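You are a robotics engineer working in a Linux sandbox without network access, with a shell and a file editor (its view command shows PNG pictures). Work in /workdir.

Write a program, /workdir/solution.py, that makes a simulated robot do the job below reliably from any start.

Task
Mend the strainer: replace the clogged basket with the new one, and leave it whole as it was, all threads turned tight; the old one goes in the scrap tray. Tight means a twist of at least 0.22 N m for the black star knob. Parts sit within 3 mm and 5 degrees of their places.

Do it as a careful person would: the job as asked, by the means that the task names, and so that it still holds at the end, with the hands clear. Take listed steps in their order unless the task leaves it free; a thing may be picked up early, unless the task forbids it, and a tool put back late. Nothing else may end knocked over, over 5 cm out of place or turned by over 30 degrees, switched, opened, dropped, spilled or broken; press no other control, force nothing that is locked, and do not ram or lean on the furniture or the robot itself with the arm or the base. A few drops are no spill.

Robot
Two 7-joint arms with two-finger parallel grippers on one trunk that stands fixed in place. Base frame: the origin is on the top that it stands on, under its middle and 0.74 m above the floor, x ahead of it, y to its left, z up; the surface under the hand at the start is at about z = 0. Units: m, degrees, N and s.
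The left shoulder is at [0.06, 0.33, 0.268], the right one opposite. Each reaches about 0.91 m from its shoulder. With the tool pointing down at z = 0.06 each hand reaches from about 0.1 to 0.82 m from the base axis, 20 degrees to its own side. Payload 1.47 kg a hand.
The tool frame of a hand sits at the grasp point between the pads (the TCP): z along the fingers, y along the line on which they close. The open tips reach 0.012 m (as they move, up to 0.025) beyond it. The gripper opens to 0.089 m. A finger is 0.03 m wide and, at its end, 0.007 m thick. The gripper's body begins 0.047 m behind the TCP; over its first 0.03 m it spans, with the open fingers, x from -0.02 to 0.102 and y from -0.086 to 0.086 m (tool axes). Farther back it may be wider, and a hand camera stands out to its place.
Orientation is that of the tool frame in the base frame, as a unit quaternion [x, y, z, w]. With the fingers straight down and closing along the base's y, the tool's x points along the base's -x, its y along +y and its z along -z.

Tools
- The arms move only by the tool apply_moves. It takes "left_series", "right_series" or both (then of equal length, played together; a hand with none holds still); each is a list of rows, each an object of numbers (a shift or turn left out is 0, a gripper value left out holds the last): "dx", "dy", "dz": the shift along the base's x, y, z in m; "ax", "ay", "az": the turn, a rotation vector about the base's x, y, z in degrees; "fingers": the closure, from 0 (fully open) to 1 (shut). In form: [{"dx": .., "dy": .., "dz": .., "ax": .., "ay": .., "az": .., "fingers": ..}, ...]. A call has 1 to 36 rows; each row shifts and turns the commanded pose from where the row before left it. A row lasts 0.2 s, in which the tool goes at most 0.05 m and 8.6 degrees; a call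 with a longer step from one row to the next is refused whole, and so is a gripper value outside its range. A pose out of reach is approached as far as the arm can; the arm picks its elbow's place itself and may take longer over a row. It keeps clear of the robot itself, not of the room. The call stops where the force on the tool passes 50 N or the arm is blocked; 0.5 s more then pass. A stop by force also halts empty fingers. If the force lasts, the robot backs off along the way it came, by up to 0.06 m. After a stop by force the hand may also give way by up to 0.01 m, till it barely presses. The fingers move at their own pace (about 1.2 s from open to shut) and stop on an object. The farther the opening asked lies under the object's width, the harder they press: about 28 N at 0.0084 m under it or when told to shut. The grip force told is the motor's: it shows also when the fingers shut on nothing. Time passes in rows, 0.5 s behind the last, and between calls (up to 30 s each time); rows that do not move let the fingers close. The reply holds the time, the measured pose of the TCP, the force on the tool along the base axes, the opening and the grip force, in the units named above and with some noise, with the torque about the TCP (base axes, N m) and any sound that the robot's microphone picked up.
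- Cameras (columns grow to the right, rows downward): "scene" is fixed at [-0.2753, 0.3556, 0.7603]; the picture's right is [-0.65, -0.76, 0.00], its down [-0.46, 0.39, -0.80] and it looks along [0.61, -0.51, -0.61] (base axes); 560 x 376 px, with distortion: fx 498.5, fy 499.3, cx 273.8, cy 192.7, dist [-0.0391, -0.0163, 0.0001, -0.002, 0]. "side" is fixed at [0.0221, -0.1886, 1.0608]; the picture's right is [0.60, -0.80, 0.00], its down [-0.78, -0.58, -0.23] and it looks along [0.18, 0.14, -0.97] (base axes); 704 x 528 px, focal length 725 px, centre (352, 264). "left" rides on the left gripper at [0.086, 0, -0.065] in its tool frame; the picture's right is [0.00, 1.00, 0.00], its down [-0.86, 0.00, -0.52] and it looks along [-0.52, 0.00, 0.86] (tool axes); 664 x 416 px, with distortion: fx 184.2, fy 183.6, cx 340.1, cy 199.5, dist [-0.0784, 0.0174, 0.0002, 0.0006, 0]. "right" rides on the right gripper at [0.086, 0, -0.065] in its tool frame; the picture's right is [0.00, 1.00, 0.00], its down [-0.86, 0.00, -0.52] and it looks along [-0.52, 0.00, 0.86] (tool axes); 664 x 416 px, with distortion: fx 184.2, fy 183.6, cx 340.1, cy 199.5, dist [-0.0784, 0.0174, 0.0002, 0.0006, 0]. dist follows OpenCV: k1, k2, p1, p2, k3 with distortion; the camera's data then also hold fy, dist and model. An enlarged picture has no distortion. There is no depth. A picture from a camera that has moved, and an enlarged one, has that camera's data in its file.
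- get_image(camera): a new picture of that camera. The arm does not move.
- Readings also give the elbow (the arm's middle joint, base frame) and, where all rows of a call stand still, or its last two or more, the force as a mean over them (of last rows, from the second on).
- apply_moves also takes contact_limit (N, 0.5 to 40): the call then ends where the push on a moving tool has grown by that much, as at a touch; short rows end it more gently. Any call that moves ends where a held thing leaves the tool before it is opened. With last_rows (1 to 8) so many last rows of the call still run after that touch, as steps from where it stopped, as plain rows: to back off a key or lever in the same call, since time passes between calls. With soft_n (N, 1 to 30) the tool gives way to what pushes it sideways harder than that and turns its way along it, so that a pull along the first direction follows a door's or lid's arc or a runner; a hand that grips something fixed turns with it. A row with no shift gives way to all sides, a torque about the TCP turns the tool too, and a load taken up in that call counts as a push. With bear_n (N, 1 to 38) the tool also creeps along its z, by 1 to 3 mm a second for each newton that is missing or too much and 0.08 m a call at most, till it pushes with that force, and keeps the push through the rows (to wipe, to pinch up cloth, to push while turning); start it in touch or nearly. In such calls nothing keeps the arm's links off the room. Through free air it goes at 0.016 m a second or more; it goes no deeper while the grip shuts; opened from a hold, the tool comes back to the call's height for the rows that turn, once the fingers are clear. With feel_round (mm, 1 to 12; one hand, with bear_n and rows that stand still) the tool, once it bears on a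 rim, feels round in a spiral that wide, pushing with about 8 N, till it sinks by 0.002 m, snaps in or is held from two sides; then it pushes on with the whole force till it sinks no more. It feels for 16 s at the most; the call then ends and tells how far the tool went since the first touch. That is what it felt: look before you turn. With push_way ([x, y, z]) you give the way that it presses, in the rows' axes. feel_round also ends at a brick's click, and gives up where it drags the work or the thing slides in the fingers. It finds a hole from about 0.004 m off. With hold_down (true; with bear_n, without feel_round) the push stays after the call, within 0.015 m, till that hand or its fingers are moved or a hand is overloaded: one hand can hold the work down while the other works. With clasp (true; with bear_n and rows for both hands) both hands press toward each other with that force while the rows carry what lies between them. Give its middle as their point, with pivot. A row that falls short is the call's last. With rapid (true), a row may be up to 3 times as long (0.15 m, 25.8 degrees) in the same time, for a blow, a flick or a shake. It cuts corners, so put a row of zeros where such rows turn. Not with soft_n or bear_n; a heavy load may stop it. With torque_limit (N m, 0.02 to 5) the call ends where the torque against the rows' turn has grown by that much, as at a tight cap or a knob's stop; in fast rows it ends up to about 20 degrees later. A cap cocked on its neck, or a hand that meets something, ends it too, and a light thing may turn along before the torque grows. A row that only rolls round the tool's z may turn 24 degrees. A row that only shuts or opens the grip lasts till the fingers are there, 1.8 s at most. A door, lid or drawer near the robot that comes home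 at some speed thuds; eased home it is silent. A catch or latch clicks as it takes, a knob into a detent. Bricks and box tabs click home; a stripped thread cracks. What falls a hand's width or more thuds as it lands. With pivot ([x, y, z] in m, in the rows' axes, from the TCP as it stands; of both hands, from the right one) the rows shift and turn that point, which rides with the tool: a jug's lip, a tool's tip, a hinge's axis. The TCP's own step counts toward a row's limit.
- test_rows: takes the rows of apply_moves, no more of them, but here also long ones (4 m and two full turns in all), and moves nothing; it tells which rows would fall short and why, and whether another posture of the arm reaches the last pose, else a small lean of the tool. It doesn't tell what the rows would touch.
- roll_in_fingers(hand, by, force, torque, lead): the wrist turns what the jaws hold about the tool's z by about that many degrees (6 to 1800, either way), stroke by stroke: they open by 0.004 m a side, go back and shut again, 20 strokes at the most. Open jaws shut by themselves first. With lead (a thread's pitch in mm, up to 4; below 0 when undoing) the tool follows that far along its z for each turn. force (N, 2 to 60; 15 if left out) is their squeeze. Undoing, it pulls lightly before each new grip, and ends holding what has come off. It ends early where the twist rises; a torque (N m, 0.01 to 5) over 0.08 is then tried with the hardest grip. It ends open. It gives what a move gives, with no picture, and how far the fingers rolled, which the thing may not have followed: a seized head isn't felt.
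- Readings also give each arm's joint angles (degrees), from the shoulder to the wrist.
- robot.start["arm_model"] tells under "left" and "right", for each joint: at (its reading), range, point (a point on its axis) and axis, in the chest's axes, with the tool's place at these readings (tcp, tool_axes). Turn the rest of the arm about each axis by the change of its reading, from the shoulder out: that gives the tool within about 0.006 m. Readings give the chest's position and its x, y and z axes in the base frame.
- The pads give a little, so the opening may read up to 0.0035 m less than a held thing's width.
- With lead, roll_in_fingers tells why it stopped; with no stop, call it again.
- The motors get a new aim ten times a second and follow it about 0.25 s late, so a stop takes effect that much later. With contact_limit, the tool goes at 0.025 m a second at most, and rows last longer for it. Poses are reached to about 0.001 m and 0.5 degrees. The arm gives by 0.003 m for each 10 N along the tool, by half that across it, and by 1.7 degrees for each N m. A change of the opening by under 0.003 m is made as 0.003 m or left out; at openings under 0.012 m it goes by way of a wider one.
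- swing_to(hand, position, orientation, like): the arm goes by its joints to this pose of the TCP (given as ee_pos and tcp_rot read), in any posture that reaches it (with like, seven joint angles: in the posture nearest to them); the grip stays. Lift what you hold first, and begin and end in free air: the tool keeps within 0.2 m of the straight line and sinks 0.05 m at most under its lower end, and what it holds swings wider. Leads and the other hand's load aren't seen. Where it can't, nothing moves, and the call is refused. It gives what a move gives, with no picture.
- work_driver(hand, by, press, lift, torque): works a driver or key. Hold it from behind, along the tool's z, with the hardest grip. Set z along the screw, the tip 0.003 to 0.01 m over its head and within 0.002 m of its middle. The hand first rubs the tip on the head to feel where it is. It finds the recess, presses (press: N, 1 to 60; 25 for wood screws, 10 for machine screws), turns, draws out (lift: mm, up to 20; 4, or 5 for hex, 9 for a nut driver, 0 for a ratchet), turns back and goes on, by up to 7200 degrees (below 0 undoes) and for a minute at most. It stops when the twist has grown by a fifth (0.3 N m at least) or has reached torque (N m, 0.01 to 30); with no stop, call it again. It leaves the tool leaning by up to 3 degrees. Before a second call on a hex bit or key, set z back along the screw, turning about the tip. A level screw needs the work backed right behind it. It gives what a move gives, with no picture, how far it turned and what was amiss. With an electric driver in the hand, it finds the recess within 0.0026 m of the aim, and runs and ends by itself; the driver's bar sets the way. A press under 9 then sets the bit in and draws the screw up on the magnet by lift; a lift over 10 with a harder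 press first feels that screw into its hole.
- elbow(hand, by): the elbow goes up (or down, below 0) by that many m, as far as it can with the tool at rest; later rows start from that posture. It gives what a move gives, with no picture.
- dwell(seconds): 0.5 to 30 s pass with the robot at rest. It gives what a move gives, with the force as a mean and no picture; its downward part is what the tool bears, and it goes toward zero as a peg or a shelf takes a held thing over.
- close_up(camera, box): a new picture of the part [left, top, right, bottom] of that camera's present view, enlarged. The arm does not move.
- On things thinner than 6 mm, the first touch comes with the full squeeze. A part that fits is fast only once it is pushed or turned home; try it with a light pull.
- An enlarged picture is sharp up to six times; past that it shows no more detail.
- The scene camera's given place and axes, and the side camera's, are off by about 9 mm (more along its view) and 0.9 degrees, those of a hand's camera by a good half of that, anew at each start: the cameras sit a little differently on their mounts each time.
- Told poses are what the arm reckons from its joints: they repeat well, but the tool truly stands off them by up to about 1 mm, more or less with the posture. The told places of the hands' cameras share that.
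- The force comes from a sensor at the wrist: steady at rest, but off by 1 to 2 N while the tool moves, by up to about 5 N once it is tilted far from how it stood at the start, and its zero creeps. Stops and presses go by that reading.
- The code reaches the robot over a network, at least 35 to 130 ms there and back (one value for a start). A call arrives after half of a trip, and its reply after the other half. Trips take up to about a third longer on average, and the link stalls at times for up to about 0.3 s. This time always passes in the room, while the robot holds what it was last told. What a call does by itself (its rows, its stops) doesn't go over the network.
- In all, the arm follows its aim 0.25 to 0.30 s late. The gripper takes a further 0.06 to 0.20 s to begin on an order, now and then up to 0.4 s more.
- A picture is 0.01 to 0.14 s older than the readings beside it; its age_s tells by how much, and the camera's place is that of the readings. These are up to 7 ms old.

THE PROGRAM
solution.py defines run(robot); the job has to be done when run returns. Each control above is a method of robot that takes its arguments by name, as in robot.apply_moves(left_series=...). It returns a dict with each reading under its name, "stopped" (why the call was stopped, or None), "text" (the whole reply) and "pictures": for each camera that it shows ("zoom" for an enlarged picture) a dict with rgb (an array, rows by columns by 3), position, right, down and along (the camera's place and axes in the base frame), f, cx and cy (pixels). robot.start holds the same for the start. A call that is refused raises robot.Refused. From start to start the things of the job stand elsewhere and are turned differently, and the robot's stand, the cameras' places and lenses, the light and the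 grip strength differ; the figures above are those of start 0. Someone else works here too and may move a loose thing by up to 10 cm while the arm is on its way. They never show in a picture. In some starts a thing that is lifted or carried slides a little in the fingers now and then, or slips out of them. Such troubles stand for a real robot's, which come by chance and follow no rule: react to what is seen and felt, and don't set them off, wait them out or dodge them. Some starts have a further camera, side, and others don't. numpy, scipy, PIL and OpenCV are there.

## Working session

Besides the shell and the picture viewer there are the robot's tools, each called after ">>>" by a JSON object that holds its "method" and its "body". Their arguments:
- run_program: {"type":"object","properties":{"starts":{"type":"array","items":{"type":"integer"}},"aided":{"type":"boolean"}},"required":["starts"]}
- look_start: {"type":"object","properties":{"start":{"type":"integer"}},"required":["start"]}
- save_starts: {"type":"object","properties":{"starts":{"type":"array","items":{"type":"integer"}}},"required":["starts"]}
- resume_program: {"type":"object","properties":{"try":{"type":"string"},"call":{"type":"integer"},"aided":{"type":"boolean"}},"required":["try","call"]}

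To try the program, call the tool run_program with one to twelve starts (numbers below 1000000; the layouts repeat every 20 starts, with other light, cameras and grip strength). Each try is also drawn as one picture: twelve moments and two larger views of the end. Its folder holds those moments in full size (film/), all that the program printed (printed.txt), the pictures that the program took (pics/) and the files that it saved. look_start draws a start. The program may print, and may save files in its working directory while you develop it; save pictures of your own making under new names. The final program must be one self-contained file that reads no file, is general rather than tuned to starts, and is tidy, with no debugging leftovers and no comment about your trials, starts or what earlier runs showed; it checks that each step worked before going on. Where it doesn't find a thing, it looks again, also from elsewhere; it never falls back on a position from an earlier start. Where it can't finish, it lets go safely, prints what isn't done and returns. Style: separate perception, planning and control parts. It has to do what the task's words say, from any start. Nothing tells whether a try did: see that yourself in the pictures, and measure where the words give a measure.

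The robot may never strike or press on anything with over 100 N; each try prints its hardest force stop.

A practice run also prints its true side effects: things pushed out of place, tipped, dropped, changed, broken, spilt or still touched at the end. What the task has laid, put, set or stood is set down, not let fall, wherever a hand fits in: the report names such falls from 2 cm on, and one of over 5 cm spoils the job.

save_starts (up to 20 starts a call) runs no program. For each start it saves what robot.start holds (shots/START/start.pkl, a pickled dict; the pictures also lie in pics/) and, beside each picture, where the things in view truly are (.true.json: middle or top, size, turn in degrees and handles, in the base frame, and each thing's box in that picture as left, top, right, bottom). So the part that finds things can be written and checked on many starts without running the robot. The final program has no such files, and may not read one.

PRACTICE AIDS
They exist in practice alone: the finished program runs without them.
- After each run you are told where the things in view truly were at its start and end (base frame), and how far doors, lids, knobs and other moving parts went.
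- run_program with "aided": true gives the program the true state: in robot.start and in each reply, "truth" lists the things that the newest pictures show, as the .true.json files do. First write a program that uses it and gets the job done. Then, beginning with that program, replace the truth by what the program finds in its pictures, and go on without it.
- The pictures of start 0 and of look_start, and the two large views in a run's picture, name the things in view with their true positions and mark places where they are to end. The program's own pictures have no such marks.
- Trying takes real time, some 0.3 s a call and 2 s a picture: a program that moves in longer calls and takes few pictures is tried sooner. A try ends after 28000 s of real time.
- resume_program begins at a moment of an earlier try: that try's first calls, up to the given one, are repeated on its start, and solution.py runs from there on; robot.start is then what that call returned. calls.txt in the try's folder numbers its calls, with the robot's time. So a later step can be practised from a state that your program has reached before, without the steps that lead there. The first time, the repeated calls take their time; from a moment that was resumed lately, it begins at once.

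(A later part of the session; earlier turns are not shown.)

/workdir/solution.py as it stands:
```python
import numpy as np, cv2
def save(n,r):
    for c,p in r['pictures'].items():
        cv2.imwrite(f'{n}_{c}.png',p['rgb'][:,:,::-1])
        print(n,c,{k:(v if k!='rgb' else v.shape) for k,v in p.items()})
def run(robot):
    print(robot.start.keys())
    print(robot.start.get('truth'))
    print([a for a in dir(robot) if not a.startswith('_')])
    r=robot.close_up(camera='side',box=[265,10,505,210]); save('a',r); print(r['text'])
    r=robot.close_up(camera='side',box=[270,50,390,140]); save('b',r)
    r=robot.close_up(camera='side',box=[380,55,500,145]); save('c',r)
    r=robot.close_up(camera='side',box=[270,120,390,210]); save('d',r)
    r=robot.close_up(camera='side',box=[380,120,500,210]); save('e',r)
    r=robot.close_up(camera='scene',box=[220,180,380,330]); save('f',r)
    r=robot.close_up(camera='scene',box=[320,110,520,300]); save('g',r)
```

View /workdir/v/leaf.png

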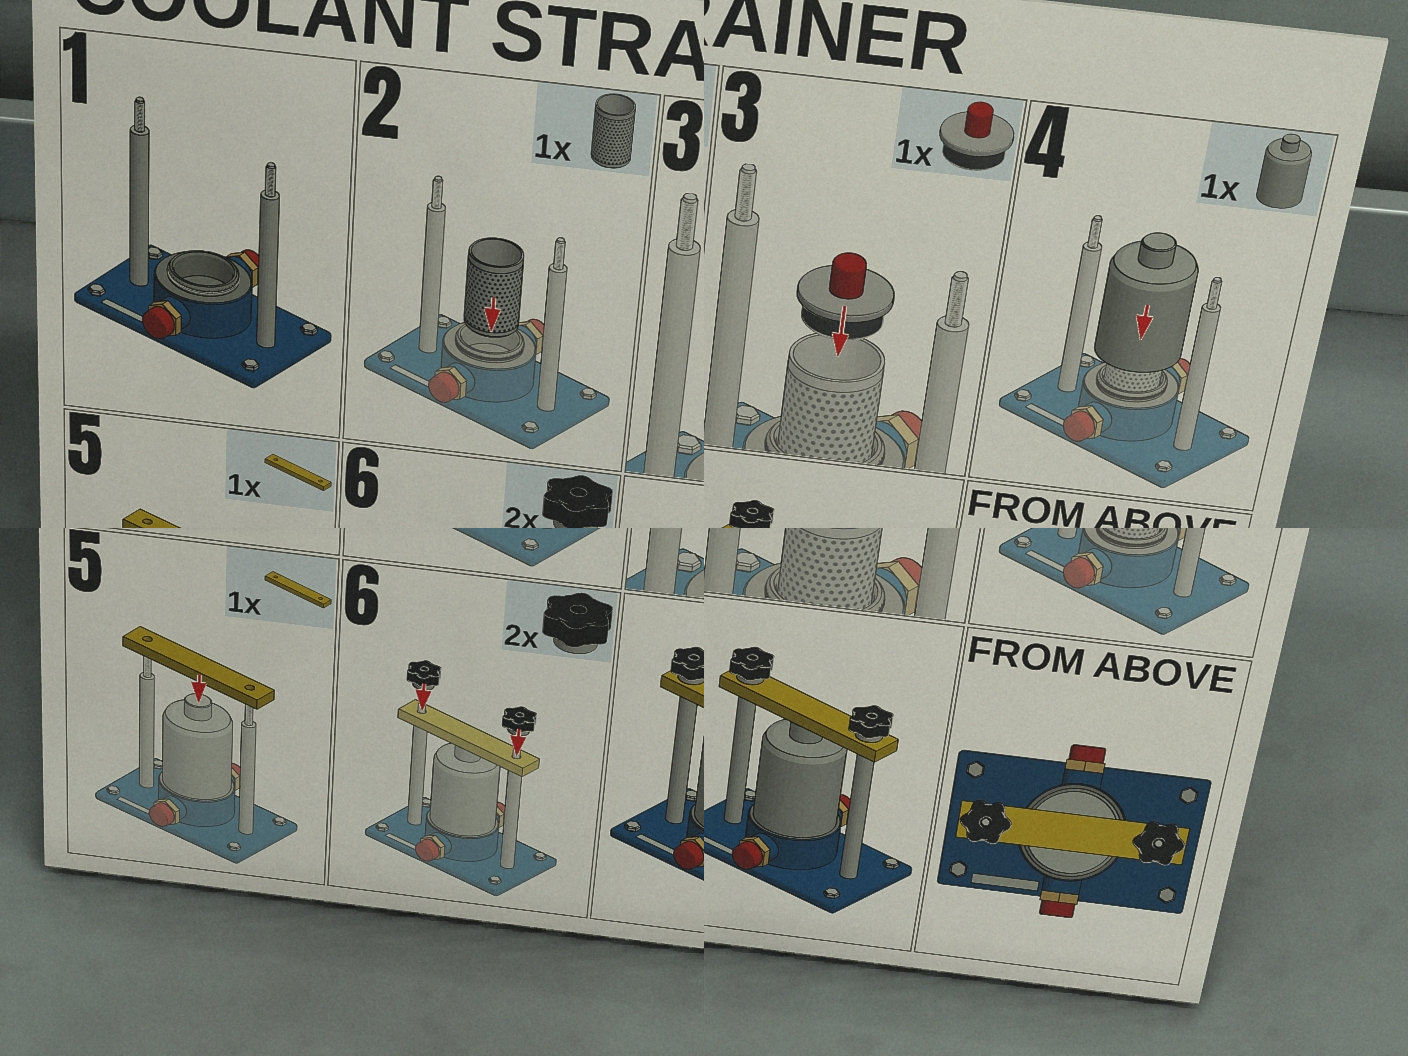

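View /workdir/v/leaf2.png

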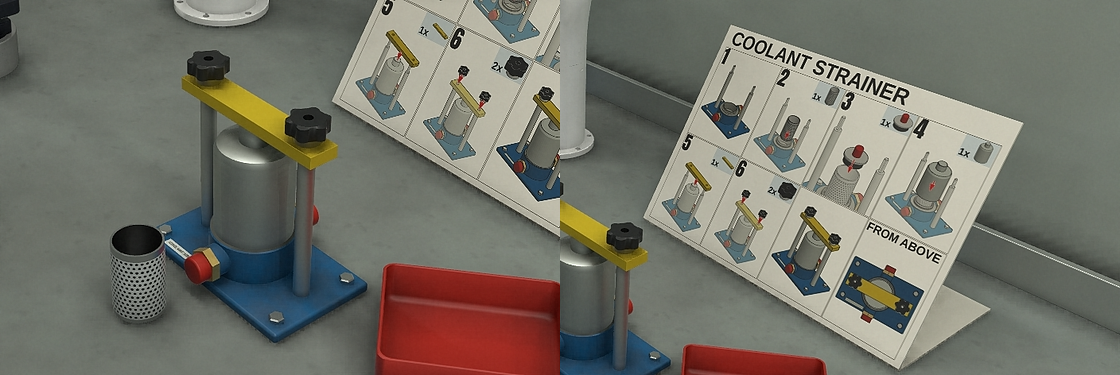

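```bash
cd /workdir; mkdir -p dev; cat > dev/xlib.py <<'E'
import numpy as np, cv2, json, time
from scipy.spatial.transform import Rotation as Rot
np.set_printoptions(precision=4,suppress=True,linewidth=200)
def down(yaw):
    """tool down; camera side (tool x) points along heading yaw (deg)"""
    a=np.radians(yaw); x=np.array([np.cos(a),np.sin(a),0]); z=np.array([0,0,-1.]); return np.c_[x,np.cross(z,x),z]
class X:
    def __init__(s,robot):
        s.r=robot; s.last=robot.start; s.n=0
    def do(s,name,show=False,**k):
        r=getattr(s.r,name)(**k); s.n+=1
        if 'left_ee_pos' in r: s.last=r
        if show: print(f'--{s.n} {name}:',r['text'])
        return r
    def pos(s,h): return np.array(s.last[h+'_ee_pos'])
    def rot(s,h): return Rot.from_quat(s.last[h+'_tcp_rot']).as_matrix()
    def yaw(s,h): R=s.rot(h); return np.degrees(np.arctan2(R[1,0],R[0,0]))
    def rep(s,h,tag=''):
        r=s.last
        ex=[l for l in r['text'].split('\n') if not l.startswith(('left_','right_','chest','clock'))]
        print(f"{s.n:3d} {tag} t={r['clock']} {h} p={s.pos(h)} yaw={s.yaw(h):.1f} F={r[h+'_wrist_force']} T={r[h+'_torque']} gap={r[h+'_finger_gap']} gf={r[h+'_gripper_force']} q={r[h+'_joint angles']} stop={r['stopped']}",' | '.join(ex))
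    def rows(s,h,dp,rv,step=0.04,astep=8,f=None):
        n=int(max(1,np.ceil(np.linalg.norm(dp)/step),np.ceil(np.linalg.norm(rv)/astep)))
        row=dict(zip(['dx','dy','dz','ax','ay','az'],[float(v) for v in np.r_[dp,rv]/n]))
        if f is not None: row['fingers']=f
        return [dict(row) for _ in range(n)]
    def go(s,h,p=None,R=None,step=0.04,f=None,tag='go',**k):
        dp=np.zeros(3) if p is None else np.array(p)-s.pos(h)
        rv=np.zeros(3) if R is None else Rot.from_matrix(R@s.rot(h).T).as_rotvec(degrees=True)
        rows=s.rows(h,dp,rv,step,f=f)
        while rows:
            r=s.do('apply_moves',**{h+'_series':rows[:36]},**k); rows=rows[36:]
            if r['stopped']: break
        s.rep(h,tag); return r
    def by(s,h,dp,az=0,step=0.04,f=None,tag='by',**k):
        r=s.do('apply_moves',**{h+'_series':s.rows(h,np.array(dp,float),np.array([0,0,az]),step,f=f)},**k); s.rep(h,tag); return r
    def grip(s,h,gap):
        r=s.do('apply_moves',**{h+'_series':[{'fingers':float(np.clip(1-gap/0.089,0,1))}]}); s.rep(h,f'grip {gap}'); return r
    def save(s,name,p):
        cv2.imwrite(name+'.png',p['rgb'][:,:,::-1])
        json.dump({k:(v.tolist() if hasattr(v,'tolist') else v) for k,v in p.items() if k!='rgb'}|{k:s.last[k] for k in s.last if k.endswith(('ee_pos','tcp_rot','gap'))},open(name+'.json','w'))
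    def pic(s,cam,name):
        r=s.do('get_image',camera=cam); s.save(name,r['pictures'][cam]); return r
    def zoom(s,cam,box,name):
        r=s.do('close_up',camera=cam,box=[int(round(b)) for b in box]); s.save(name,r['pictures']['zoom']); return r
    def handcam(s,h):
        R=s.rot(h); c=s.pos(h)+R@[0.086,0,-0.065]
        return c,R@np.array([[0,1,0],[-0.8558,0,-0.5173],[-0.5173,0,0.8558]]).T
    def zoomat(s,cam,P,rad,name):
        if cam in('left','right'):
            c,A=s.handcam(cam); f,cx,cy,W,H=184.2,340,200,664,416
        else:
            p=s.r.start['pictures'][cam]; c=p['position'];A=np.c_[p['right'],p['down'],p['along']];f,cx,cy=p['f'],p['cx'],p['cy'];H,W=p['rgb'].shape[:2]
        q=(np.array(P)-c)@A; u=cx+f*q[0]/q[2]; v=cy+f*q[1]/q[2]; hh=min(f*rad/q[2],H/2); ww=hh*W/H
        u=np.clip(u,ww,W-ww); v=np.clip(v,hh,H-hh)
        return s.zoom(cam,[u-ww,v-hh,u+ww,v+hh],name)
    def truth(s,r=None,names=None):
        for t in (r or s.last).get('truth',[]):
            if names is None or any(n in t['name'] for n in names): print('    ',{k:v for k,v in t.items() if k!='box'})
E
cat > dev/e1.py <<'E'
def run(robot):
    x=X(robot); h='right'
    x.rep('left');x.rep('right')
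    x.go('left',[0.25,0.25,0.40])
    x.go(h,[0.31,-0.164,0.30],down(180))
    print(x.last['pictures'].keys())
    x.pic(h,'a'); x.zoomat(h,[0.31,-0.164,0.18],0.03,'a_z')
    x.go(h,[0.31,-0.164,0.22],down(180))
    x.pic(h,'b'); x.zoomat(h,[0.31,-0.164,0.18],0.03,'b_z')
    x.grip(h,0.055)
    x.go(h,[0.31,-0.164,0.185],down(180),contact_limit=5)
    x.pic(h,'c'); x.zoomat('side',[0.31,-0.164,0.22],0.12,'c_s');x.zoomat('scene',[0.31,-0.164,0.22],0.12,'c_sc')
    x.grip(h,0.0)
    x.pic(h,'d'); x.zoomat('side',[0.31,-0.164,0.2],0.06,'d_s')
    r=x.do('roll_in_fingers',hand=h,by=-360,lead=-1.25,force=30,show=True); x.rep(h)
    r=x.pic(h,'e'); x.truth(r,['knob'])
E
cat dev/xlib.py dev/e1.py > solution.py
cat > dev/m.py <<'E'
import sys,cv2,numpy as np,glob
# montage: m.py out cols height files...
out,cols,H=sys.argv[1],int(sys.argv[2]),int(sys.argv[3]); ims=[]
for f in sys.argv[4:]:
    im=cv2.imread(f)
    if im is None: print('missing',f); continue
    im=cv2.resize(im,(int(im.shape[1]*H/im.shape[0]),H),interpolation=cv2.INTER_AREA)
    cv2.putText(im,f.split('/')[-1][:-4],(4,16),0,0.5,(0,255,255),1); ims.append(im)
W=max(i.shape[1] for i in ims); ims=[np.pad(i,((0,0),(0,W-i.shape[1]),(0,0))) for i in ims]
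while len(ims)%cols: ims.append(np.zeros_like(ims[0]))
cv2.imwrite('/workdir/v/'+out+'.png',np.vstack([np.hstack(ims[i:i+cols]) for i in range(0,len(ims),cols)]))
E
```

```text
(no output)
```

>>> {"method": "run_program", "body": {"starts": [16], "aided": true}}

```text
start 16: the program ran to its end; ended at 44 s after 17 calls; force stops 0; side effects: none; picture: runs/003_start16/film.png
truly, at the start (base frame, m): new basket middle [0.355, -0.307, 0.036], turned -128.0 degrees; bell cover middle [0.31, -0.1, 0.098], turned -90.0 degrees; yellow clamp bar middle [0.31, -0.1, 0.158], turned -90.0 degrees; black star knob middle [0.31, -0.036, 0.175], turned -90.0 degrees; black star knob middle [0.31, -0.164, 0.175], turned -90.0 degrees; scrap tray top [0.33, -0.44, 0.004], turned -90.0 degrees; leaflet middle [0.545, 0.016, 0.133], turned -102.0 degrees; red-plugged valve body middle [0.124, 0.14, 0.027], turned -77.0 degrees
truly, at the end (base frame, m): new basket middle [0.355, -0.307, 0.036], turned -128.0 degrees; bell cover middle [0.31, -0.1, 0.098], turned -90.0 degrees; yellow clamp bar middle [0.31, -0.1, 0.158], turned -90.0 degrees; black star knob middle [0.31, -0.036, 0.175], turned -90.0 degrees; black star knob middle [0.31, -0.164, 0.176], turned -90.0 degrees; scrap tray top [0.33, -0.44, 0.004], turned -90.0 degrees; leaflet middle [0.545, 0.016, 0.133], turned -102.0 degrees; scrap tray middle [0.33, -0.44, 0.02], turned -90.0 degrees; red-plugged valve body middle [0.124, 0.14, 0.027], turned -77.0 degrees
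 T=[0.03, -0.02, 0.0] gap=0.0888 gf=0.0 q=[-48.5, -69.1, 45.4, 132.1, 43.3, 104.2, 164.5] stop=None right joints allow a turn about the tool's z of: [10.0, -360.0]
dict_keys([])
  5 go t=6.0 right p=[ 0.3096 -0.1644  0.2198] yaw=-179.9 F=[-0.1, 0.1, 0.1] T=[-0.03, -0.01, 0.01] gap=0.0888 gf=0.1 q=[-45.8, -74.2, 53.9, 143.3, 51.5, 97.0, 163.1] stop=None right joints allow a turn about the tool's z of: [10.0, -360.0]
  8 grip 0.055 t=7.5 right p=[ 0.3096 -0.1644  0.2201] yaw=179.7 F=[0.1, 0.2, 0.2] T=[-0.02, 0.02, 0.0] gap=0.0548 gf=0.0 q=[-45.8, -74.4, 53.8, 143.4, 51.6, 97.1, 163.6] stop=None right joints allow a turn about the tool's z of: [10.0, -360.0]
  9 go t=9.5 right p=[ 0.3101 -0.164   0.1863] yaw=-179.9 F=[-1.6, -0.8, 3.6] T=[0.15, -0.04, 0.03] gap=0.0552 gf=0.3 q=[-44.4, -75.3, 58.4, 147.3, 55.8, 93.4, 162.9] stop=None right joints allow a turn about the tool's z of: [10.0, -360.0]
 13 grip 0.0 t=11.0 right p=[ 0.3107 -0.1637  0.1891] yaw=-179.7 F=[-1.8, 0.4, 10.0] T=[-0.03, 0.11, -0.07] gap=0.0352 gf=27.9 q=[-44.7, -75.0, 58.2, 146.8, 55.4, 93.6, 162.8] stop=None right joints allow a turn about the tool's z of: [10.0, -360.0]
--16 roll_in_fingers: clock: 44.0
left_ee_pos: [0.2501, 0.2493, 0.3999]
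left_tcp_rot: [0.0, 1.0, 0.0, 0.0]
left_wrist_force: [0.2, -0.4, -0.1]
left_mean force: [0.17, -0.44, 0.0]
left_torque: [0.06, 0.02, 0.0]
left_finger_gap: 0.0888
left_gripper_force: 0.1
left_joint angles: [38.7, -50.1, -7.3, 127.0, -5.8, 102.7, -147.3]
left_elbow: [-0.085, 0.4552, 0.4961]
right_ee_pos: [0.3103, -0.1637, 0.1899]
right_tcp_rot: [1.0, -0.004, -0.004, 0.0]
right_wrist_force: [-0.1, 0.2, 0.4]
right_mean force: [-0.12, 0.2, 0.41]
right_torque: [-0.03, 0.0, 0.0]
right_finger_gap: 0.052
right_gripper_force: 0.1
right_joint angles: [-2.1, -37.3, 32.6, 151.3, 21.6, 63.5, 15.1]
right_elbow: [-0.0811, -0.2958, 0.5281]
chest position: [0.0, -0.0, 0.2682]
chest axes: [[1.0, 0.0, 0.0], [0.0, 1.0, 0.0], [0.0, 0.0, 1.0]]
fingers rolled: -360.0
strokes: 4
 16  t=44.0 right p=[ 0.3103 -0.1637  0.1899] yaw=-0.5 F=[-0.1, 0.2, 0.4] T=[-0.03, 0.0, 0.0] gap=0.052 gf=0.1 q=[-2.1, -37.3, 32.6, 151.3, 21.6, 63.5, 15.1] stop=None fingers rolled: -360.0 | strokes: 4
     {'name': 'black star knob', 'centre': [0.31, -0.036, 0.175], 'size': [0.035, 0.035, 0.022], 'yaw': -90.0, 'tilt': 0, 'foot_top_z': [0.164, 0.186]}
     {'name': 'black star knob', 'centre': [0.31, -0.164, 0.176], 'size': [0.035, 0.035, 0.022], 'yaw': -90.0, 'tilt': 0, 'foot_top_z': [0.165, 0.187]}
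```

```bash
cd /workdir/runs/003_start16; head -5 printed.txt | cut -c1-330; cat calls.txt | cut -c1-200; python3 ../../dev/m.py t 3 380 a.png a_z.png b.png b_z.png c.png d.png c_s.png c_sc.png d_s.png
```

```text
  0  t=0.0 left p=[ 0.3158 -0.0527  0.3712] yaw=180.0 F=[0.0, 0.0, 0.0] T=[0.0, 0.0, 0.0] gap=0.0888 gf=0.0 q=[44.9, -3.0, 11.0, 96.7, 0.5, 86.2, -124.2] stop=None 
  0  t=0.0 right p=[ 0.3979 -0.4536  0.4671] yaw=-179.9 F=[0.0, 0.0, 0.0] T=[0.0, 0.0, 0.0] gap=0.0888 gf=0.1 q=[-72.6, -22.9, 36.7, 93.6, 14.0, 104.6, 145.4] stop=None 
  1 go t=2.4 left p=[0.2498 0.2498 0.3996] yaw=180.0 F=[0.3, -0.6, 0.2] T=[0.09, 0.04, 0.0] gap=0.0888 gf=0.0 q=[38.7, -50.2, -7.4, 127.1, -5.8, 102.7, -147.3] stop=None left joints allow a turn about the tool's z of: [130.0, -360.0]
  2 go t=4.9 right p=[ 0.3095 -0.1637  0.2996] yaw=-179.9 F=[-0.1, -0.2, 0.1] T=[0.03, -0.02, 0.0] gap=0.0888 gf=0.0 q=[-48.5, -69.1, 45.4, 132.1, 43.3, 104.2, 164.5] stop=None right joints allow a turn about the tool's z of: [10.0, -360.0]
dict_keys([])
1 2.4 s apply_moves
2 4.9 s apply_moves
3 5.0 s get_image
4 5.0 s close_up
5 6.0 s apply_moves
6 6.0 s get_image
7 6.1 s close_up
8 7.5 s apply_moves
9 9.5 s apply_moves
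10 9.5 s get_image
11 9.6 s close_up
12 9.7 s close_up
13 11.0 s apply_moves
14 11.1 s get_image
15 11.1 s close_up
16 44.0 s roll_in_fingers
17 44.0 s get_image
```

View /workdir/v/t.png

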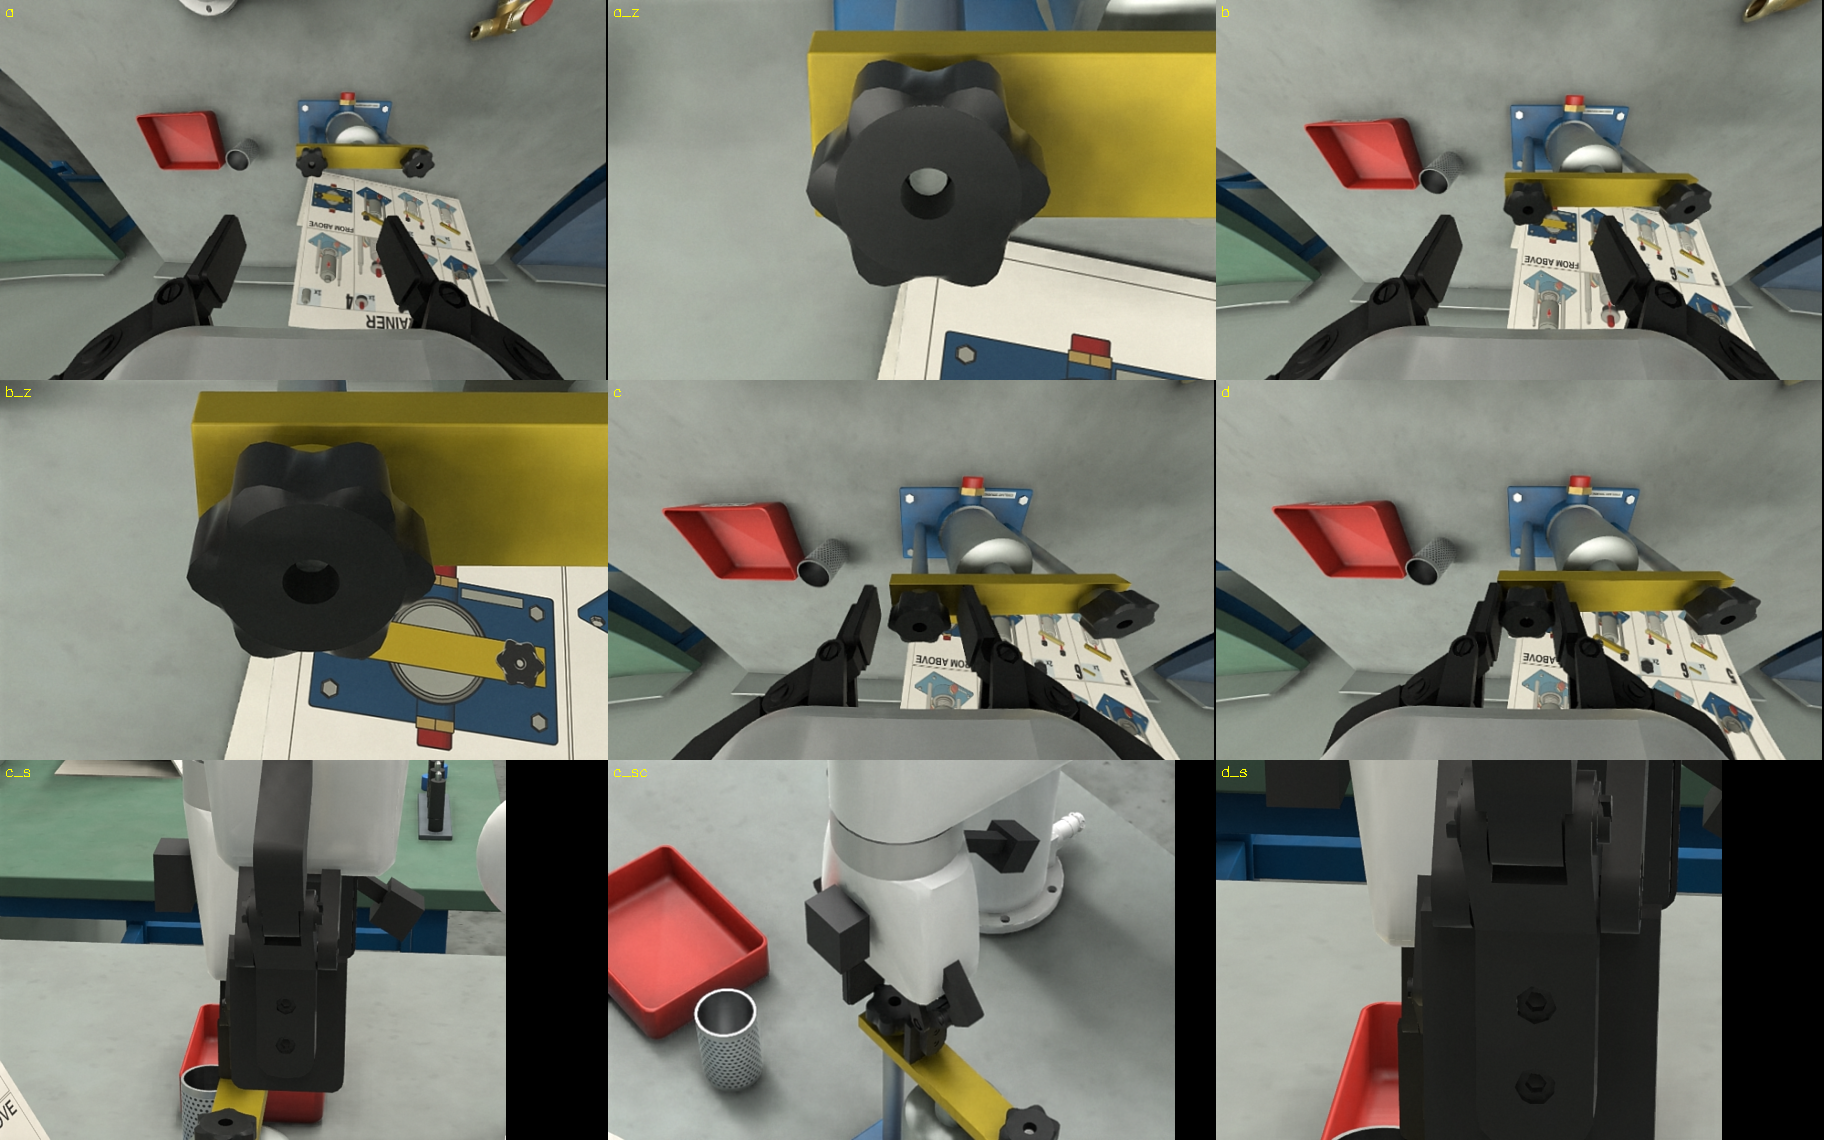

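```bash
cd /workdir; cat > dev/e2.py <<'E'
def run(robot):
    x=X(robot); h='right'
    x.go('left',[0.25,0.40,0.40])
    for i in range(4):
        r=x.do('roll_in_fingers',hand=h,by=-1440,lead=-1.25,force=30); x.rep(h)
        r=x.pic(h,f'e{i}'); x.truth(r,['knob'])
        if x.last[h+'_gripper_force']>5: break
    x.zoomat('side',[0.31,-0.164,0.2],0.06,'d_s')
    x.by(h,[0,0,0.04])
    x.zoomat('side',[0.31,-0.164,0.2],0.06,'e_s');x.zoomat('scene',[0.31,-0.164,0.2],0.06,'e_sc')
    r=x.pic(h,f'f'); x.truth(r,['knob']); x.zoomat(h,[0.31,-0.164,0.2],0.04,'f_z')
E
cat dev/xlib.py dev/e2.py > solution.py
```

```text
(no output)
```

>>> {"method": "resume_program", "body": {"try": "003_start16", "call": 17, "aided": true}}

```text
start 16: the program crashed; ended at 199 s after 7 calls; force stops 0; side effects: strainer knob is still touched; picture: runs/004_start16/film.png
truly, at the start (base frame, m): new basket middle [0.355, -0.307, 0.036], turned -128.0 degrees; bell cover middle [0.31, -0.1, 0.098], turned -90.0 degrees; yellow clamp bar middle [0.31, -0.1, 0.158], turned -90.0 degrees; black star knob middle [0.31, -0.036, 0.175], turned -90.0 degrees; black star knob middle [0.31, -0.164, 0.175], turned -90.0 degrees; scrap tray top [0.33, -0.44, 0.004], turned -90.0 degrees; leaflet middle [0.545, 0.016, 0.133], turned -102.0 degrees; red-plugged valve body middle [0.124, 0.14, 0.027], turned -77.0 degrees
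truly, at the end (base frame, m): new basket middle [0.355, -0.307, 0.036], turned -128.0 degrees; bell cover middle [0.31, -0.1, 0.098], turned -90.0 degrees; yellow clamp bar middle [0.31, -0.1, 0.158], turned -90.0 degrees; black star knob middle [0.31, -0.036, 0.175], turned -90.0 degrees; black star knob middle [0.31, -0.164, 0.188], turned -9.0 degrees; scrap tray top [0.33, -0.44, 0.004], turned -90.0 degrees; leaflet middle [0.545, 0.016, 0.133], turned -102.0 degrees; scrap tray middle [0.33, -0.44, 0.02], turned -90.0 degrees; red-plugged valve body middle [0.124, 0.14, 0.027], turned -77.0 degrees
46.2 left p=[0.2501 0.3989 0.3998] yaw=180.0 F=[0.2, -0.1, 0.1] T=[0.02, 0.02, 0.0] gap=0.0888 gf=0.3 q=[41.9, -61.7, -23.6, 125.4, -22.5, 112.5, -158.8] stop=None left joints allow a turn about the tool's z of: [90.0, -360.0]
  2  t=116.8 right p=[ 0.3099 -0.1635  0.1933] yaw=-109.7 F=[-0.3, -0.2, 0.4] T=[0.03, -0.04, 0.0] gap=0.052 gf=0.2 q=[100.7, -59.5, -54.4, 148.0, -45.5, 81.1, -175.5] stop=None fingers rolled: -970.0 | strokes: 6
     {'name': 'black star knob', 'centre': [0.31, -0.036, 0.175], 'size': [0.035, 0.035, 0.022], 'yaw': -90.0, 'tilt': 0, 'foot_top_z': [0.164, 0.186]}
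     {'name': 'black star knob', 'centre': [0.31, -0.164, 0.18], 'size': [0.035, 0.035, 0.022], 'yaw': 161.0, 'tilt': 0, 'foot_top_z': [0.169, 0.191]}
  4  t=180.8 right p=[ 0.3102 -0.1635  0.1951] yaw=-109.6 F=[0.3, -0.3, 0.1] T=[0.04, 0.04, 0.01] gap=0.052 gf=0.0 q=[101.0, -59.8, -54.2, 147.8, -45.5, 81.6, -175.3] stop=None fingers rolled: -720.0 | strokes: 5
     {'name': 'black star knob', 'centre': [0.31, -0.036, 0.175], 'size': [0.035, 0.035, 0.022], 'yaw': -90.0, 'tilt': 0, 'foot_top_z': [0.164, 0.186]}
     {'name': 'black star knob', 'centre': [0.31, -0.164, 0.182], 'size': [0.035, 0.035, 0.022], 'yaw': 161.0, 'tilt': 0, 'foot_top_z': [0.171, 0.193]}
  6  t=199.3 right p=[ 0.3099 -0.164   0.2007] yaw=-99.7 F=[0.0, -0.4, -0.3] T=[0.06, 0.0, 0.01] gap=0.0352 gf=27.5 q=[113.3, -75.6, -56.5, 145.3, -54.5, 96.2, -175.4] stop=it has come off its thread and is still held fingers rolled: -190.0 | strokes: 2 | stopped: it has come off its thread and is still held
     {'name': 'black star knob', 'centre': [0.31, -0.036, 0.175], 'size': [0.035, 0.035, 0.022], 'yaw': -90.0, 'tilt': 0, 'foot_top_z': [0.164, 0.186]}
     {'name': 'black star knob', 'centre': [0.31, -0.164, 0.188], 'size': [0.035, 0.035, 0.022], 'yaw': -9.0, 'tilt': 1, 'foot_top_z': [0.176, 0.199]}
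Traceback (most recent call last):
  File "solution.py", line 67, in run
    x.zoomat('side',[0.31,-0.164,0.2],0.06,'d_s')
    ~~~~~~~~^^^^^^^^^^^^^^^^^^^^^^^^^^^^^^^^^^^^^
  File "solution.py", line 53, in zoomat
    p=s.r.start['pictures'][cam]; c=p['position'];A=np.c_[p['right'],p['down'],p['along']];f,cx,cy=p['f'],p['cx'],p['cy'];H,W=p['rgb'].shape[:2]
      ~~~~~~~~~~~~~~~~~~~~~^^^^^
KeyError: 'side'
```

```bash
cd /workdir/runs; ls
```

```text
002_start10
003_start16
004_start16
```

```bash
cd /workdir; python3 - <<'E'
s=open('dev/xlib.py').read()
s=s.replace("p=s.r.start['pictures'][cam];","p=s.fixed(cam);")
s=s.replace("    def handcam(s,h):","""    def fixed(s,cam):
        if not hasattr(s,'fx'): s.fx=dict(s.r.start['pictures'])
        if cam not in s.fx: s.fx[cam]=s.do('get_image',camera=cam)['pictures'][cam]
        return s.fx[cam]
    def handcam(s,h):""")
s=s.replace("t={r['clock']} {h}","t={r['clock']}/{time.time()-T0:.0f} {h[0]}").replace("class X:","T0=time.time()\nclass X:")
s=s.replace("ex=[l for l in","ex=[l.replace(\"joints allow a turn about the tool's z of\",'') for l in")
open('dev/xlib.py','w').write(s)
E
cat > dev/e3.py <<'E'
def unscrew(x,h,K,name):
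    x.go(h,[K[0],K[1],0.25],down(180),f=1-0.05/0.089)
    x.go(h,[K[0],K[1],0.194],down(180),step=0.02)
    x.grip(h,0.0)
    for i in range(12):
        n=10
        r=x.do('apply_moves',**{h+'_series':[{'az':24.,'dz':0.00125*24/360}]*n}); x.rep(h,'turn')
        if i>=8:
            z=x.pos(h)[2]
            r=x.do('apply_moves',**{h+'_series':[{'dz':0.001}]*3+[{}]*2}); x.rep(h,'pull')
            if abs(x.last[h+'_wrist_force'][2])<2.5: break
            x.by(h,[0,0,-0.003])
        r=x.do('apply_moves',**{h+'_series':[{'fingers':1-0.046/0.089}]+[{'az':-24.}]*n+[{},{'fingers':1}]}); x.rep(h,'back')
    r=x.pic(h,name); x.truth(r,['knob'])
    x.by(h,[0,0,0.04],step=0.02)
def run(robot):
    x=X(robot); h='right'
    x.go('left',[0.25,0.40,0.40])
    unscrew(x,h,[0.31,-0.164],'a')
    x.zoomat('side',[0.31,-0.164,0.2],0.06,'a_s');x.zoomat('scene',[0.31,-0.164,0.2],0.06,'a_sc')
E
cat dev/xlib.py dev/e3.py > solution.py
```

```text
(no output)
```

>>> {"method": "run_program", "body": {"starts": [16], "aided": true}}

```text
start 16: the program ran to its end; ended at 74 s after 26 calls; force stops 0; side effects: strainer knob is still touched; picture: runs/005_start16/film.png
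truly, at the start (base frame, m): new basket middle [0.355, -0.307, 0.036], turned -128.0 degrees; bell cover middle [0.31, -0.1, 0.098], turned -90.0 degrees; yellow clamp bar middle [0.31, -0.1, 0.158], turned -90.0 degrees; black star knob middle [0.31, -0.036, 0.175], turned -90.0 degrees; black star knob middle [0.31, -0.164, 0.175], turned -90.0 degrees; scrap tray top [0.33, -0.44, 0.004], turned -90.0 degrees; leaflet middle [0.545, 0.016, 0.133], turned -102.0 degrees; red-plugged valve body middle [0.124, 0.14, 0.027], turned -77.0 degrees
truly, at the end (base frame, m): new basket middle [0.355, -0.307, 0.036], turned -128.0 degrees; bell cover middle [0.31, -0.1, 0.098], turned -90.0 degrees; yellow clamp bar middle [0.31, -0.1, 0.158], turned -90.0 degrees; black star knob middle [0.31, -0.036, 0.175], turned -90.0 degrees; black star knob middle [0.311, -0.164, 0.226], turned -84.0 degrees; scrap tray top [0.33, -0.44, 0.004], turned -90.0 degrees; leaflet middle [0.545, 0.016, 0.133], turned -102.0 degrees; scrap tray middle [0.33, -0.44, 0.02], turned -90.0 degrees; red-plugged valve body middle [0.124, 0.14, 0.027], turned -77.0 degrees
0.0]
 13 turn t=41.6/54 r p=[ 0.3102 -0.164   0.2002] yaw=60.3 F=[-2.7, 2.3, 1.8] T=[0.01, 0.01, -0.03] gap=0.0336 gf=27.7 q=[3.8, -36.8, 26.9, 150.8, 17.6, 63.8, -42.3] stop=None right : [250.0, -220.0]
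 14 back t=46.6/59 r p=[ 0.3105 -0.1635  0.1998] yaw=179.8 F=[-0.2, 1.2, 0.5] T=[0.03, -0.02, 0.03] gap=0.0343 gf=27.3 q=[-43.3, -72.4, 56.4, 146.0, 52.8, 92.6, 164.7] stop=None right : [10.0, -360.0]
 15 turn t=49.2/64 r p=[ 0.31   -0.1641  0.2005] yaw=60.4 F=[-2.9, 2.7, 0.4] T=[0.06, -0.02, -0.03] gap=0.0343 gf=27.4 q=[3.8, -36.8, 26.9, 150.9, 17.7, 63.8, -42.4] stop=None right : [250.0, -210.0]
 16 back t=54.0/69 r p=[ 0.3107 -0.1636  0.2008] yaw=179.9 F=[-0.3, 2.6, 0.4] T=[0.01, 0.0, 0.01] gap=0.0352 gf=27.7 q=[-43.7, -72.0, 56.3, 145.6, 52.6, 92.9, 164.5] stop=None right : [10.0, -360.0]
 17 turn t=56.6/74 r p=[ 0.3099 -0.164   0.2016] yaw=60.2 F=[-3.5, 1.9, 2.5] T=[0.07, 0.01, -0.03] gap=0.0352 gf=28.1 q=[3.9, -36.9, 26.8, 150.7, 17.5, 64.0, -42.1] stop=None right : [250.0, -220.0]
 18 back t=61.6/79 r p=[ 0.311  -0.1637  0.2023] yaw=179.8 F=[-0.4, 2.7, 0.0] T=[0.03, -0.04, -0.02] gap=0.0331 gf=28.1 q=[-43.7, -72.4, 56.1, 145.5, 52.5, 93.1, 164.6] stop=None right : [10.0, -360.0]
 19 turn t=64.1/84 r p=[ 0.31   -0.1638  0.2034] yaw=60.1 F=[-3.6, 2.1, 2.3] T=[0.03, -0.02, -0.03] gap=0.0329 gf=27.6 q=[3.8, -36.9, 26.7, 150.4, 17.5, 64.3, -42.1] stop=None right : [250.0, -220.0]
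 20 back t=68.8/89 r p=[ 0.3107 -0.1637  0.2028] yaw=179.7 F=[0.0, -0.2, 0.3] T=[0.13, 0.04, 0.0] gap=0.0348 gf=27.8 q=[-44.0, -72.5, 56.2, 145.3, 52.5, 93.5, 164.6] stop=None right : [10.0, -360.0]
 21 turn t=71.4/94 r p=[ 0.3103 -0.1643  0.2032] yaw=60.3 F=[-2.5, 1.1, 1.3] T=[0.07, 0.04, 0.0] gap=0.0348 gf=27.6 q=[4.1, -36.9, 26.3, 150.5, 17.4, 64.3, -42.3] stop=None right : [250.0, -220.0]
 22 pull t=73.0/96 r p=[ 0.3104 -0.1644  0.2071] yaw=59.9 F=[0.2, 0.0, -0.5] T=[0.01, 0.04, 0.01] gap=0.0348 gf=27.7 q=[4.0, -37.2, 26.3, 150.0, 17.3, 65.0, -41.9] stop=None right : [250.0, -220.0]
     {'name': 'black star knob', 'centre': [0.31, -0.036, 0.175], 'size': [0.035, 0.035, 0.022], 'yaw': -90.0, 'tilt': 0, 'foot_top_z': [0.164, 0.186]}
     {'name': 'black star knob', 'centre': [0.31, -0.164, 0.186], 'size': [0.035, 0.035, 0.022], 'yaw': -84.0, 'tilt': 0, 'foot_top_z': [0.175, 0.197]}
 24 by t=74.0/100 r p=[ 0.3103 -0.1645  0.2469] yaw=59.9 F=[-0.1, 0.1, -0.5] T=[-0.02, 0.0, 0.0] gap=0.0348 gf=28.5 q=[3.9, -38.9, 24.1, 144.6, 15.8, 72.1, -41.6] stop=None right : [240.0, -230.0]
```

```bash
cd /workdir/runs; cut -c1-260 005*/printed.txt
```

```text
  1 go t=3.0/2 l p=[0.2486 0.4001 0.3991] yaw=-180.0 F=[-0.3, -0.3, -0.4] T=[0.06, -0.05, 0.0] gap=0.0888 gf=0.0 q=[41.3, -62.0, -23.7, 125.6, -22.3, 112.4, -159.3] stop=None left : [90.0, -360.0]
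  2 go t=5.7/4 r p=[ 0.3091 -0.1638  0.2492] yaw=-179.9 F=[-0.1, -0.1, 0.3] T=[0.0, -0.01, 0.0] gap=0.0499 gf=0.0 q=[-45.2, -71.1, 50.2, 139.7, 47.2, 98.2, 164.8] stop=None right : [10.0, -360.0]
  3 go t=7.0/6 r p=[ 0.3104 -0.1643  0.1949] yaw=180.0 F=[-0.1, -0.2, 0.4] T=[0.03, -0.01, 0.0] gap=0.0499 gf=0.0 q=[-43.6, -72.6, 57.2, 146.3, 53.3, 92.4, 164.2] stop=None right : [10.0, -360.0]
  4 grip 0.0 t=8.4/8 r p=[ 0.3103 -0.1637  0.1951] yaw=-179.9 F=[0.1, 2.5, 0.6] T=[0.07, 0.02, 0.02] gap=0.0352 gf=28.1 q=[-43.5, -72.6, 57.1, 146.3, 53.5, 92.4, 164.2] stop=None right : [10.0, -360.0]
  5 turn t=11.0/12 r p=[ 0.31   -0.164   0.1957] yaw=59.8 F=[-4.9, 2.1, 2.5] T=[0.0, -0.06, -0.04] gap=0.0352 gf=28.4 q=[2.3, -37.0, 28.6, 151.4, 18.8, 63.2, -42.8] stop=None right : [250.0, -220.0]
  6 back t=15.8/17 r p=[ 0.3111 -0.1636  0.196 ] yaw=179.7 F=[0.0, 1.8, 0.6] T=[0.02, -0.02, -0.01] gap=0.034 gf=28.0 q=[-44.0, -73.4, 57.2, 146.1, 53.7, 93.1, 164.3] stop=None right : [10.0, -360.0]
  7 turn t=18.4/22 r p=[ 0.3099 -0.1642  0.1965] yaw=60.0 F=[-4.7, 1.3, 1.7] T=[-0.04, 0.07, -0.01] gap=0.034 gf=28.1 q=[3.2, -36.6, 27.7, 151.1, 17.8, 63.3, -42.1] stop=None right : [250.0, -220.0]
  8 back t=24.0/28 r p=[ 0.311  -0.1639  0.1967] yaw=179.8 F=[-0.1, 2.5, 0.2] T=[0.05, -0.04, 0.02] gap=0.0343 gf=28.4 q=[-43.5, -72.4, 56.9, 146.1, 53.2, 92.4, 164.5] stop=None right : [10.0, -360.0]
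  9 turn t=26.6/34 r p=[ 0.3099 -0.1642  0.1975] yaw=60.2 F=[-4.4, 1.4, 0.3] T=[0.04, -0.05, -0.02] gap=0.034 gf=27.4 q=[3.4, -36.6, 27.4, 151.0, 17.9, 63.5, -42.4] stop=None right : [250.0, -220.0]
 10 back t=31.4/39 r p=[ 0.311  -0.1636  0.1976] yaw=179.8 F=[-0.1, 1.9, -0.1] T=[0.02, -0.06, 0.02] gap=0.0352 gf=27.8 q=[-43.4, -72.5, 56.7, 146.1, 53.2, 92.5, 164.6] stop=None right : [10.0, -360.0]
 11 turn t=34.1/44 r p=[ 0.3099 -0.1642  0.1983] yaw=60.0 F=[-5.0, 1.7, 0.5] T=[0.06, -0.04, -0.02] gap=0.0352 gf=28.6 q=[3.6, -36.7, 27.3, 151.0, 17.7, 63.6, -42.1] stop=None right : [250.0, -220.0]
 12 back t=39.1/49 r p=[ 0.3108 -0.1637  0.1994] yaw=179.9 F=[-0.3, 2.0, 0.4] T=[0.05, -0.02, -0.01] gap=0.034 gf=28.0 q=[-43.5, -72.2, 56.6, 145.8, 52.7, 92.7, 164.7] stop=None right : [10.0, -360.0]
 13 turn t=41.6/54 r p=[ 0.3102 -0.164   0.2002] yaw=60.3 F=[-2.7, 2.3, 1.8] T=[0.01, 0.01, -0.03] gap=0.0336 gf=27.7 q=[3.8, -36.8, 26.9, 150.8, 17.6, 63.8, -42.3] stop=None right : [250.0, -220.0]
 14 back t=46.6/59 r p=[ 0.3105 -0.1635  0.1998] yaw=179.8 F=[-0.2, 1.2, 0.5] T=[0.03, -0.02, 0.03] gap=0.0343 gf=27.3 q=[-43.3, -72.4, 56.4, 146.0, 52.8, 92.6, 164.7] stop=None right : [10.0, -360.0]
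 15 turn t=49.2/64 r p=[ 0.31   -0.1641  0.2005] yaw=60.4 F=[-2.9, 2.7, 0.4] T=[0.06, -0.02, -0.03] gap=0.0343 gf=27.4 q=[3.8, -36.8, 26.9, 150.9, 17.7, 63.8, -42.4] stop=None right : [250.0, -210.0]
 16 back t=54.0/69 r p=[ 0.3107 -0.1636  0.2008] yaw=179.9 F=[-0.3, 2.6, 0.4] T=[0.01, 0.0, 0.01] gap=0.0352 gf=27.7 q=[-43.7, -72.0, 56.3, 145.6, 52.6, 92.9, 164.5] stop=None right : [10.0, -360.0]
 17 turn t=56.6/74 r p=[ 0.3099 -0.164   0.2016] yaw=60.2 F=[-3.5, 1.9, 2.5] T=[0.07, 0.01, -0.03] gap=0.0352 gf=28.1 q=[3.9, -36.9, 26.8, 150.7, 17.5, 64.0, -42.1] stop=None right : [250.0, -220.0]
 18 back t=61.6/79 r p=[ 0.311  -0.1637  0.2023] yaw=179.8 F=[-0.4, 2.7, 0.0] T=[0.03, -0.04, -0.02] gap=0.0331 gf=28.1 q=[-43.7, -72.4, 56.1, 145.5, 52.5, 93.1, 164.6] stop=None right : [10.0, -360.0]
 19 turn t=64.1/84 r p=[ 0.31   -0.1638  0.2034] yaw=60.1 F=[-3.6, 2.1, 2.3] T=[0.03, -0.02, -0.03] gap=0.0329 gf=27.6 q=[3.8, -36.9, 26.7, 150.4, 17.5, 64.3, -42.1] stop=None right : [250.0, -220.0]
 20 back t=68.8/89 r p=[ 0.3107 -0.1637  0.2028] yaw=179.7 F=[0.0, -0.2, 0.3] T=[0.13, 0.04, 0.0] gap=0.0348 gf=27.8 q=[-44.0, -72.5, 56.2, 145.3, 52.5, 93.5, 164.6] stop=None right : [10.0, -360.0]
 21 turn t=71.4/94 r p=[ 0.3103 -0.1643  0.2032] yaw=60.3 F=[-2.5, 1.1, 1.3] T=[0.07, 0.04, 0.0] gap=0.0348 gf=27.6 q=[4.1, -36.9, 26.3, 150.5, 17.4, 64.3, -42.3] stop=None right : [250.0, -220.0]
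 22 pull t=73.0/96 r p=[ 0.3104 -0.1644  0.2071] yaw=59.9 F=[0.2, 0.0, -0.5] T=[0.01, 0.04, 0.01] gap=0.0348 gf=27.7 q=[4.0, -37.2, 26.3, 150.0, 17.3, 65.0, -41.9] stop=None right : [250.0, -220.0]
     {'name': 'black star knob', 'centre': [0.31, -0.036, 0.175], 'size': [0.035, 0.035, 0.022], 'yaw': -90.0, 'tilt': 0, 'foot_top_z': [0.164, 0.186]}
     {'name': 'black star knob', 'centre': [0.31, -0.164, 0.186], 'size': [0.035, 0.035, 0.022], 'yaw': -84.0, 'tilt': 0, 'foot_top_z': [0.175, 0.197]}
 24 by t=74.0/100 r p=[ 0.3103 -0.1645  0.2469] yaw=59.9 F=[-0.1, 0.1, -0.5] T=[-0.02, 0.0, 0.0] gap=0.0348 gf=28.5 q=[3.9, -38.9, 24.1, 144.6, 15.8, 72.1, -41.6] stop=None right : [240.0, -230.0]
```

```bash
cd /workdir; python3 - <<'E'
s=open('dev/xlib.py').read()
s=s.replace(" q={r[h+'_joint angles']} stop={r['stopped']}\""," {r['stopped'] or ''}\"")
s=s.replace("if not l.startswith(('left_','right_','chest','clock'))]","if not l.startswith(('left_','right_','chest','clock','left joints','right joints'))]")
s=s.replace("print('    ',{k:v for k,v in t.items() if k!='box'})","print('    ',*[v for k,v in t.items() if k!='box'])")
open('dev/xlib.py','w').write(s)
E
cat > dev/e4.py <<'E'
def unscrew(x,h,K,name):
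    x.go(h,[K[0],K[1],0.25],down(180),f=1-0.05/0.089)
    x.go(h,[K[0],K[1],0.194],down(180),step=0.02)
    x.grip(h,0.0)
    for i in range(12):
        n=10
        r=x.do('apply_moves',**{h+'_series':[{'az':24.,'dz':0.00125*24/360}]*n})
        if i>=7:
            r=x.do('apply_moves',**{h+'_series':[{'dz':0.001}]*3+[{}]*2}); x.rep(h,'pull')
            if abs(x.last[h+'_wrist_force'][2])<2.5: break
            x.by(h,[0,0,-0.003])
        r=x.do('apply_moves',**{h+'_series':[{'fingers':1-0.046/0.089}]+[{'az':-24.}]*n+[{},{'fingers':1}]})
    r=x.pic(h,name); x.truth(r,['knob'])
    x.by(h,[0,0,0.04],step=0.02)
def put(x,h,p,z,yaw,gap):
    x.go(h,[p[0],p[1],x.pos(h)[2]],down(yaw))
    x.go(h,[p[0],p[1],z+0.01])
    x.by(h,[0,0,-0.02],step=0.002,contact_limit=3)
    x.grip(h,gap)
    x.by(h,[0,0,0.08])
def run(robot):
    x=X(robot); h='right'
    x.go('left',[0.5,0.5,0.45])
    x.zoomat(h,x.pos(h)-[0,0,0.02],0.04,'a_h')
    put(x,h,[0.20,-0.22],0.032,90,0.05)
    x.go(h,[0.2,-0.22,0.25])
    x.go(h,[0.31,-0.164,0.25],down(135))
    x.zoomat(h,[0.31,-0.164,0.17],0.03,'a_stud'); x.zoomat('side',[0.31,-0.1,0.12],0.1,'a_s')
    unscrew(x,h,[0.31,-0.036],'b')
    put(x,h,[0.20,-0.15],0.032,90,0.05)
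    x.go(h,[0.2,-0.15,0.25])
    x.go(h,[0.31,-0.1,0.25],down(90),f=1-0.05/0.089)
    x.pic(h,'c')
    x.go(h,[0.31,-0.1,0.1795],down(90),step=0.02)
    x.grip(h,0)
    x.pic(h,'d')
    x.by(h,[0,0,0.04],step=0.005)
    r=x.pic(h,'e'); x.truth(r,['bar']);x.zoomat('side',[0.31,-0.1,0.12],0.1,'e_s')
    x.by(h,[0,0,0.03])
    put(x,h,[0.22,0.10],0.028,90,0.05)
    x.go(h,[0.22,0.10,0.26])
    x.go(h,[0.31,-0.1,0.26],down(135),f=0)
    r=x.pic(h,'f'); x.truth(r); x.zoomat(h,[0.31,-0.1,0.12],0.09,'f_z');x.zoomat('scene',[0.31,-0.1,0.12],0.1,'f_sc');x.zoomat('side',[0.31,-0.1,0.12],0.1,'f_s')
E
cat dev/xlib.py dev/e4.py > solution.py
```

```text
(no output)
```

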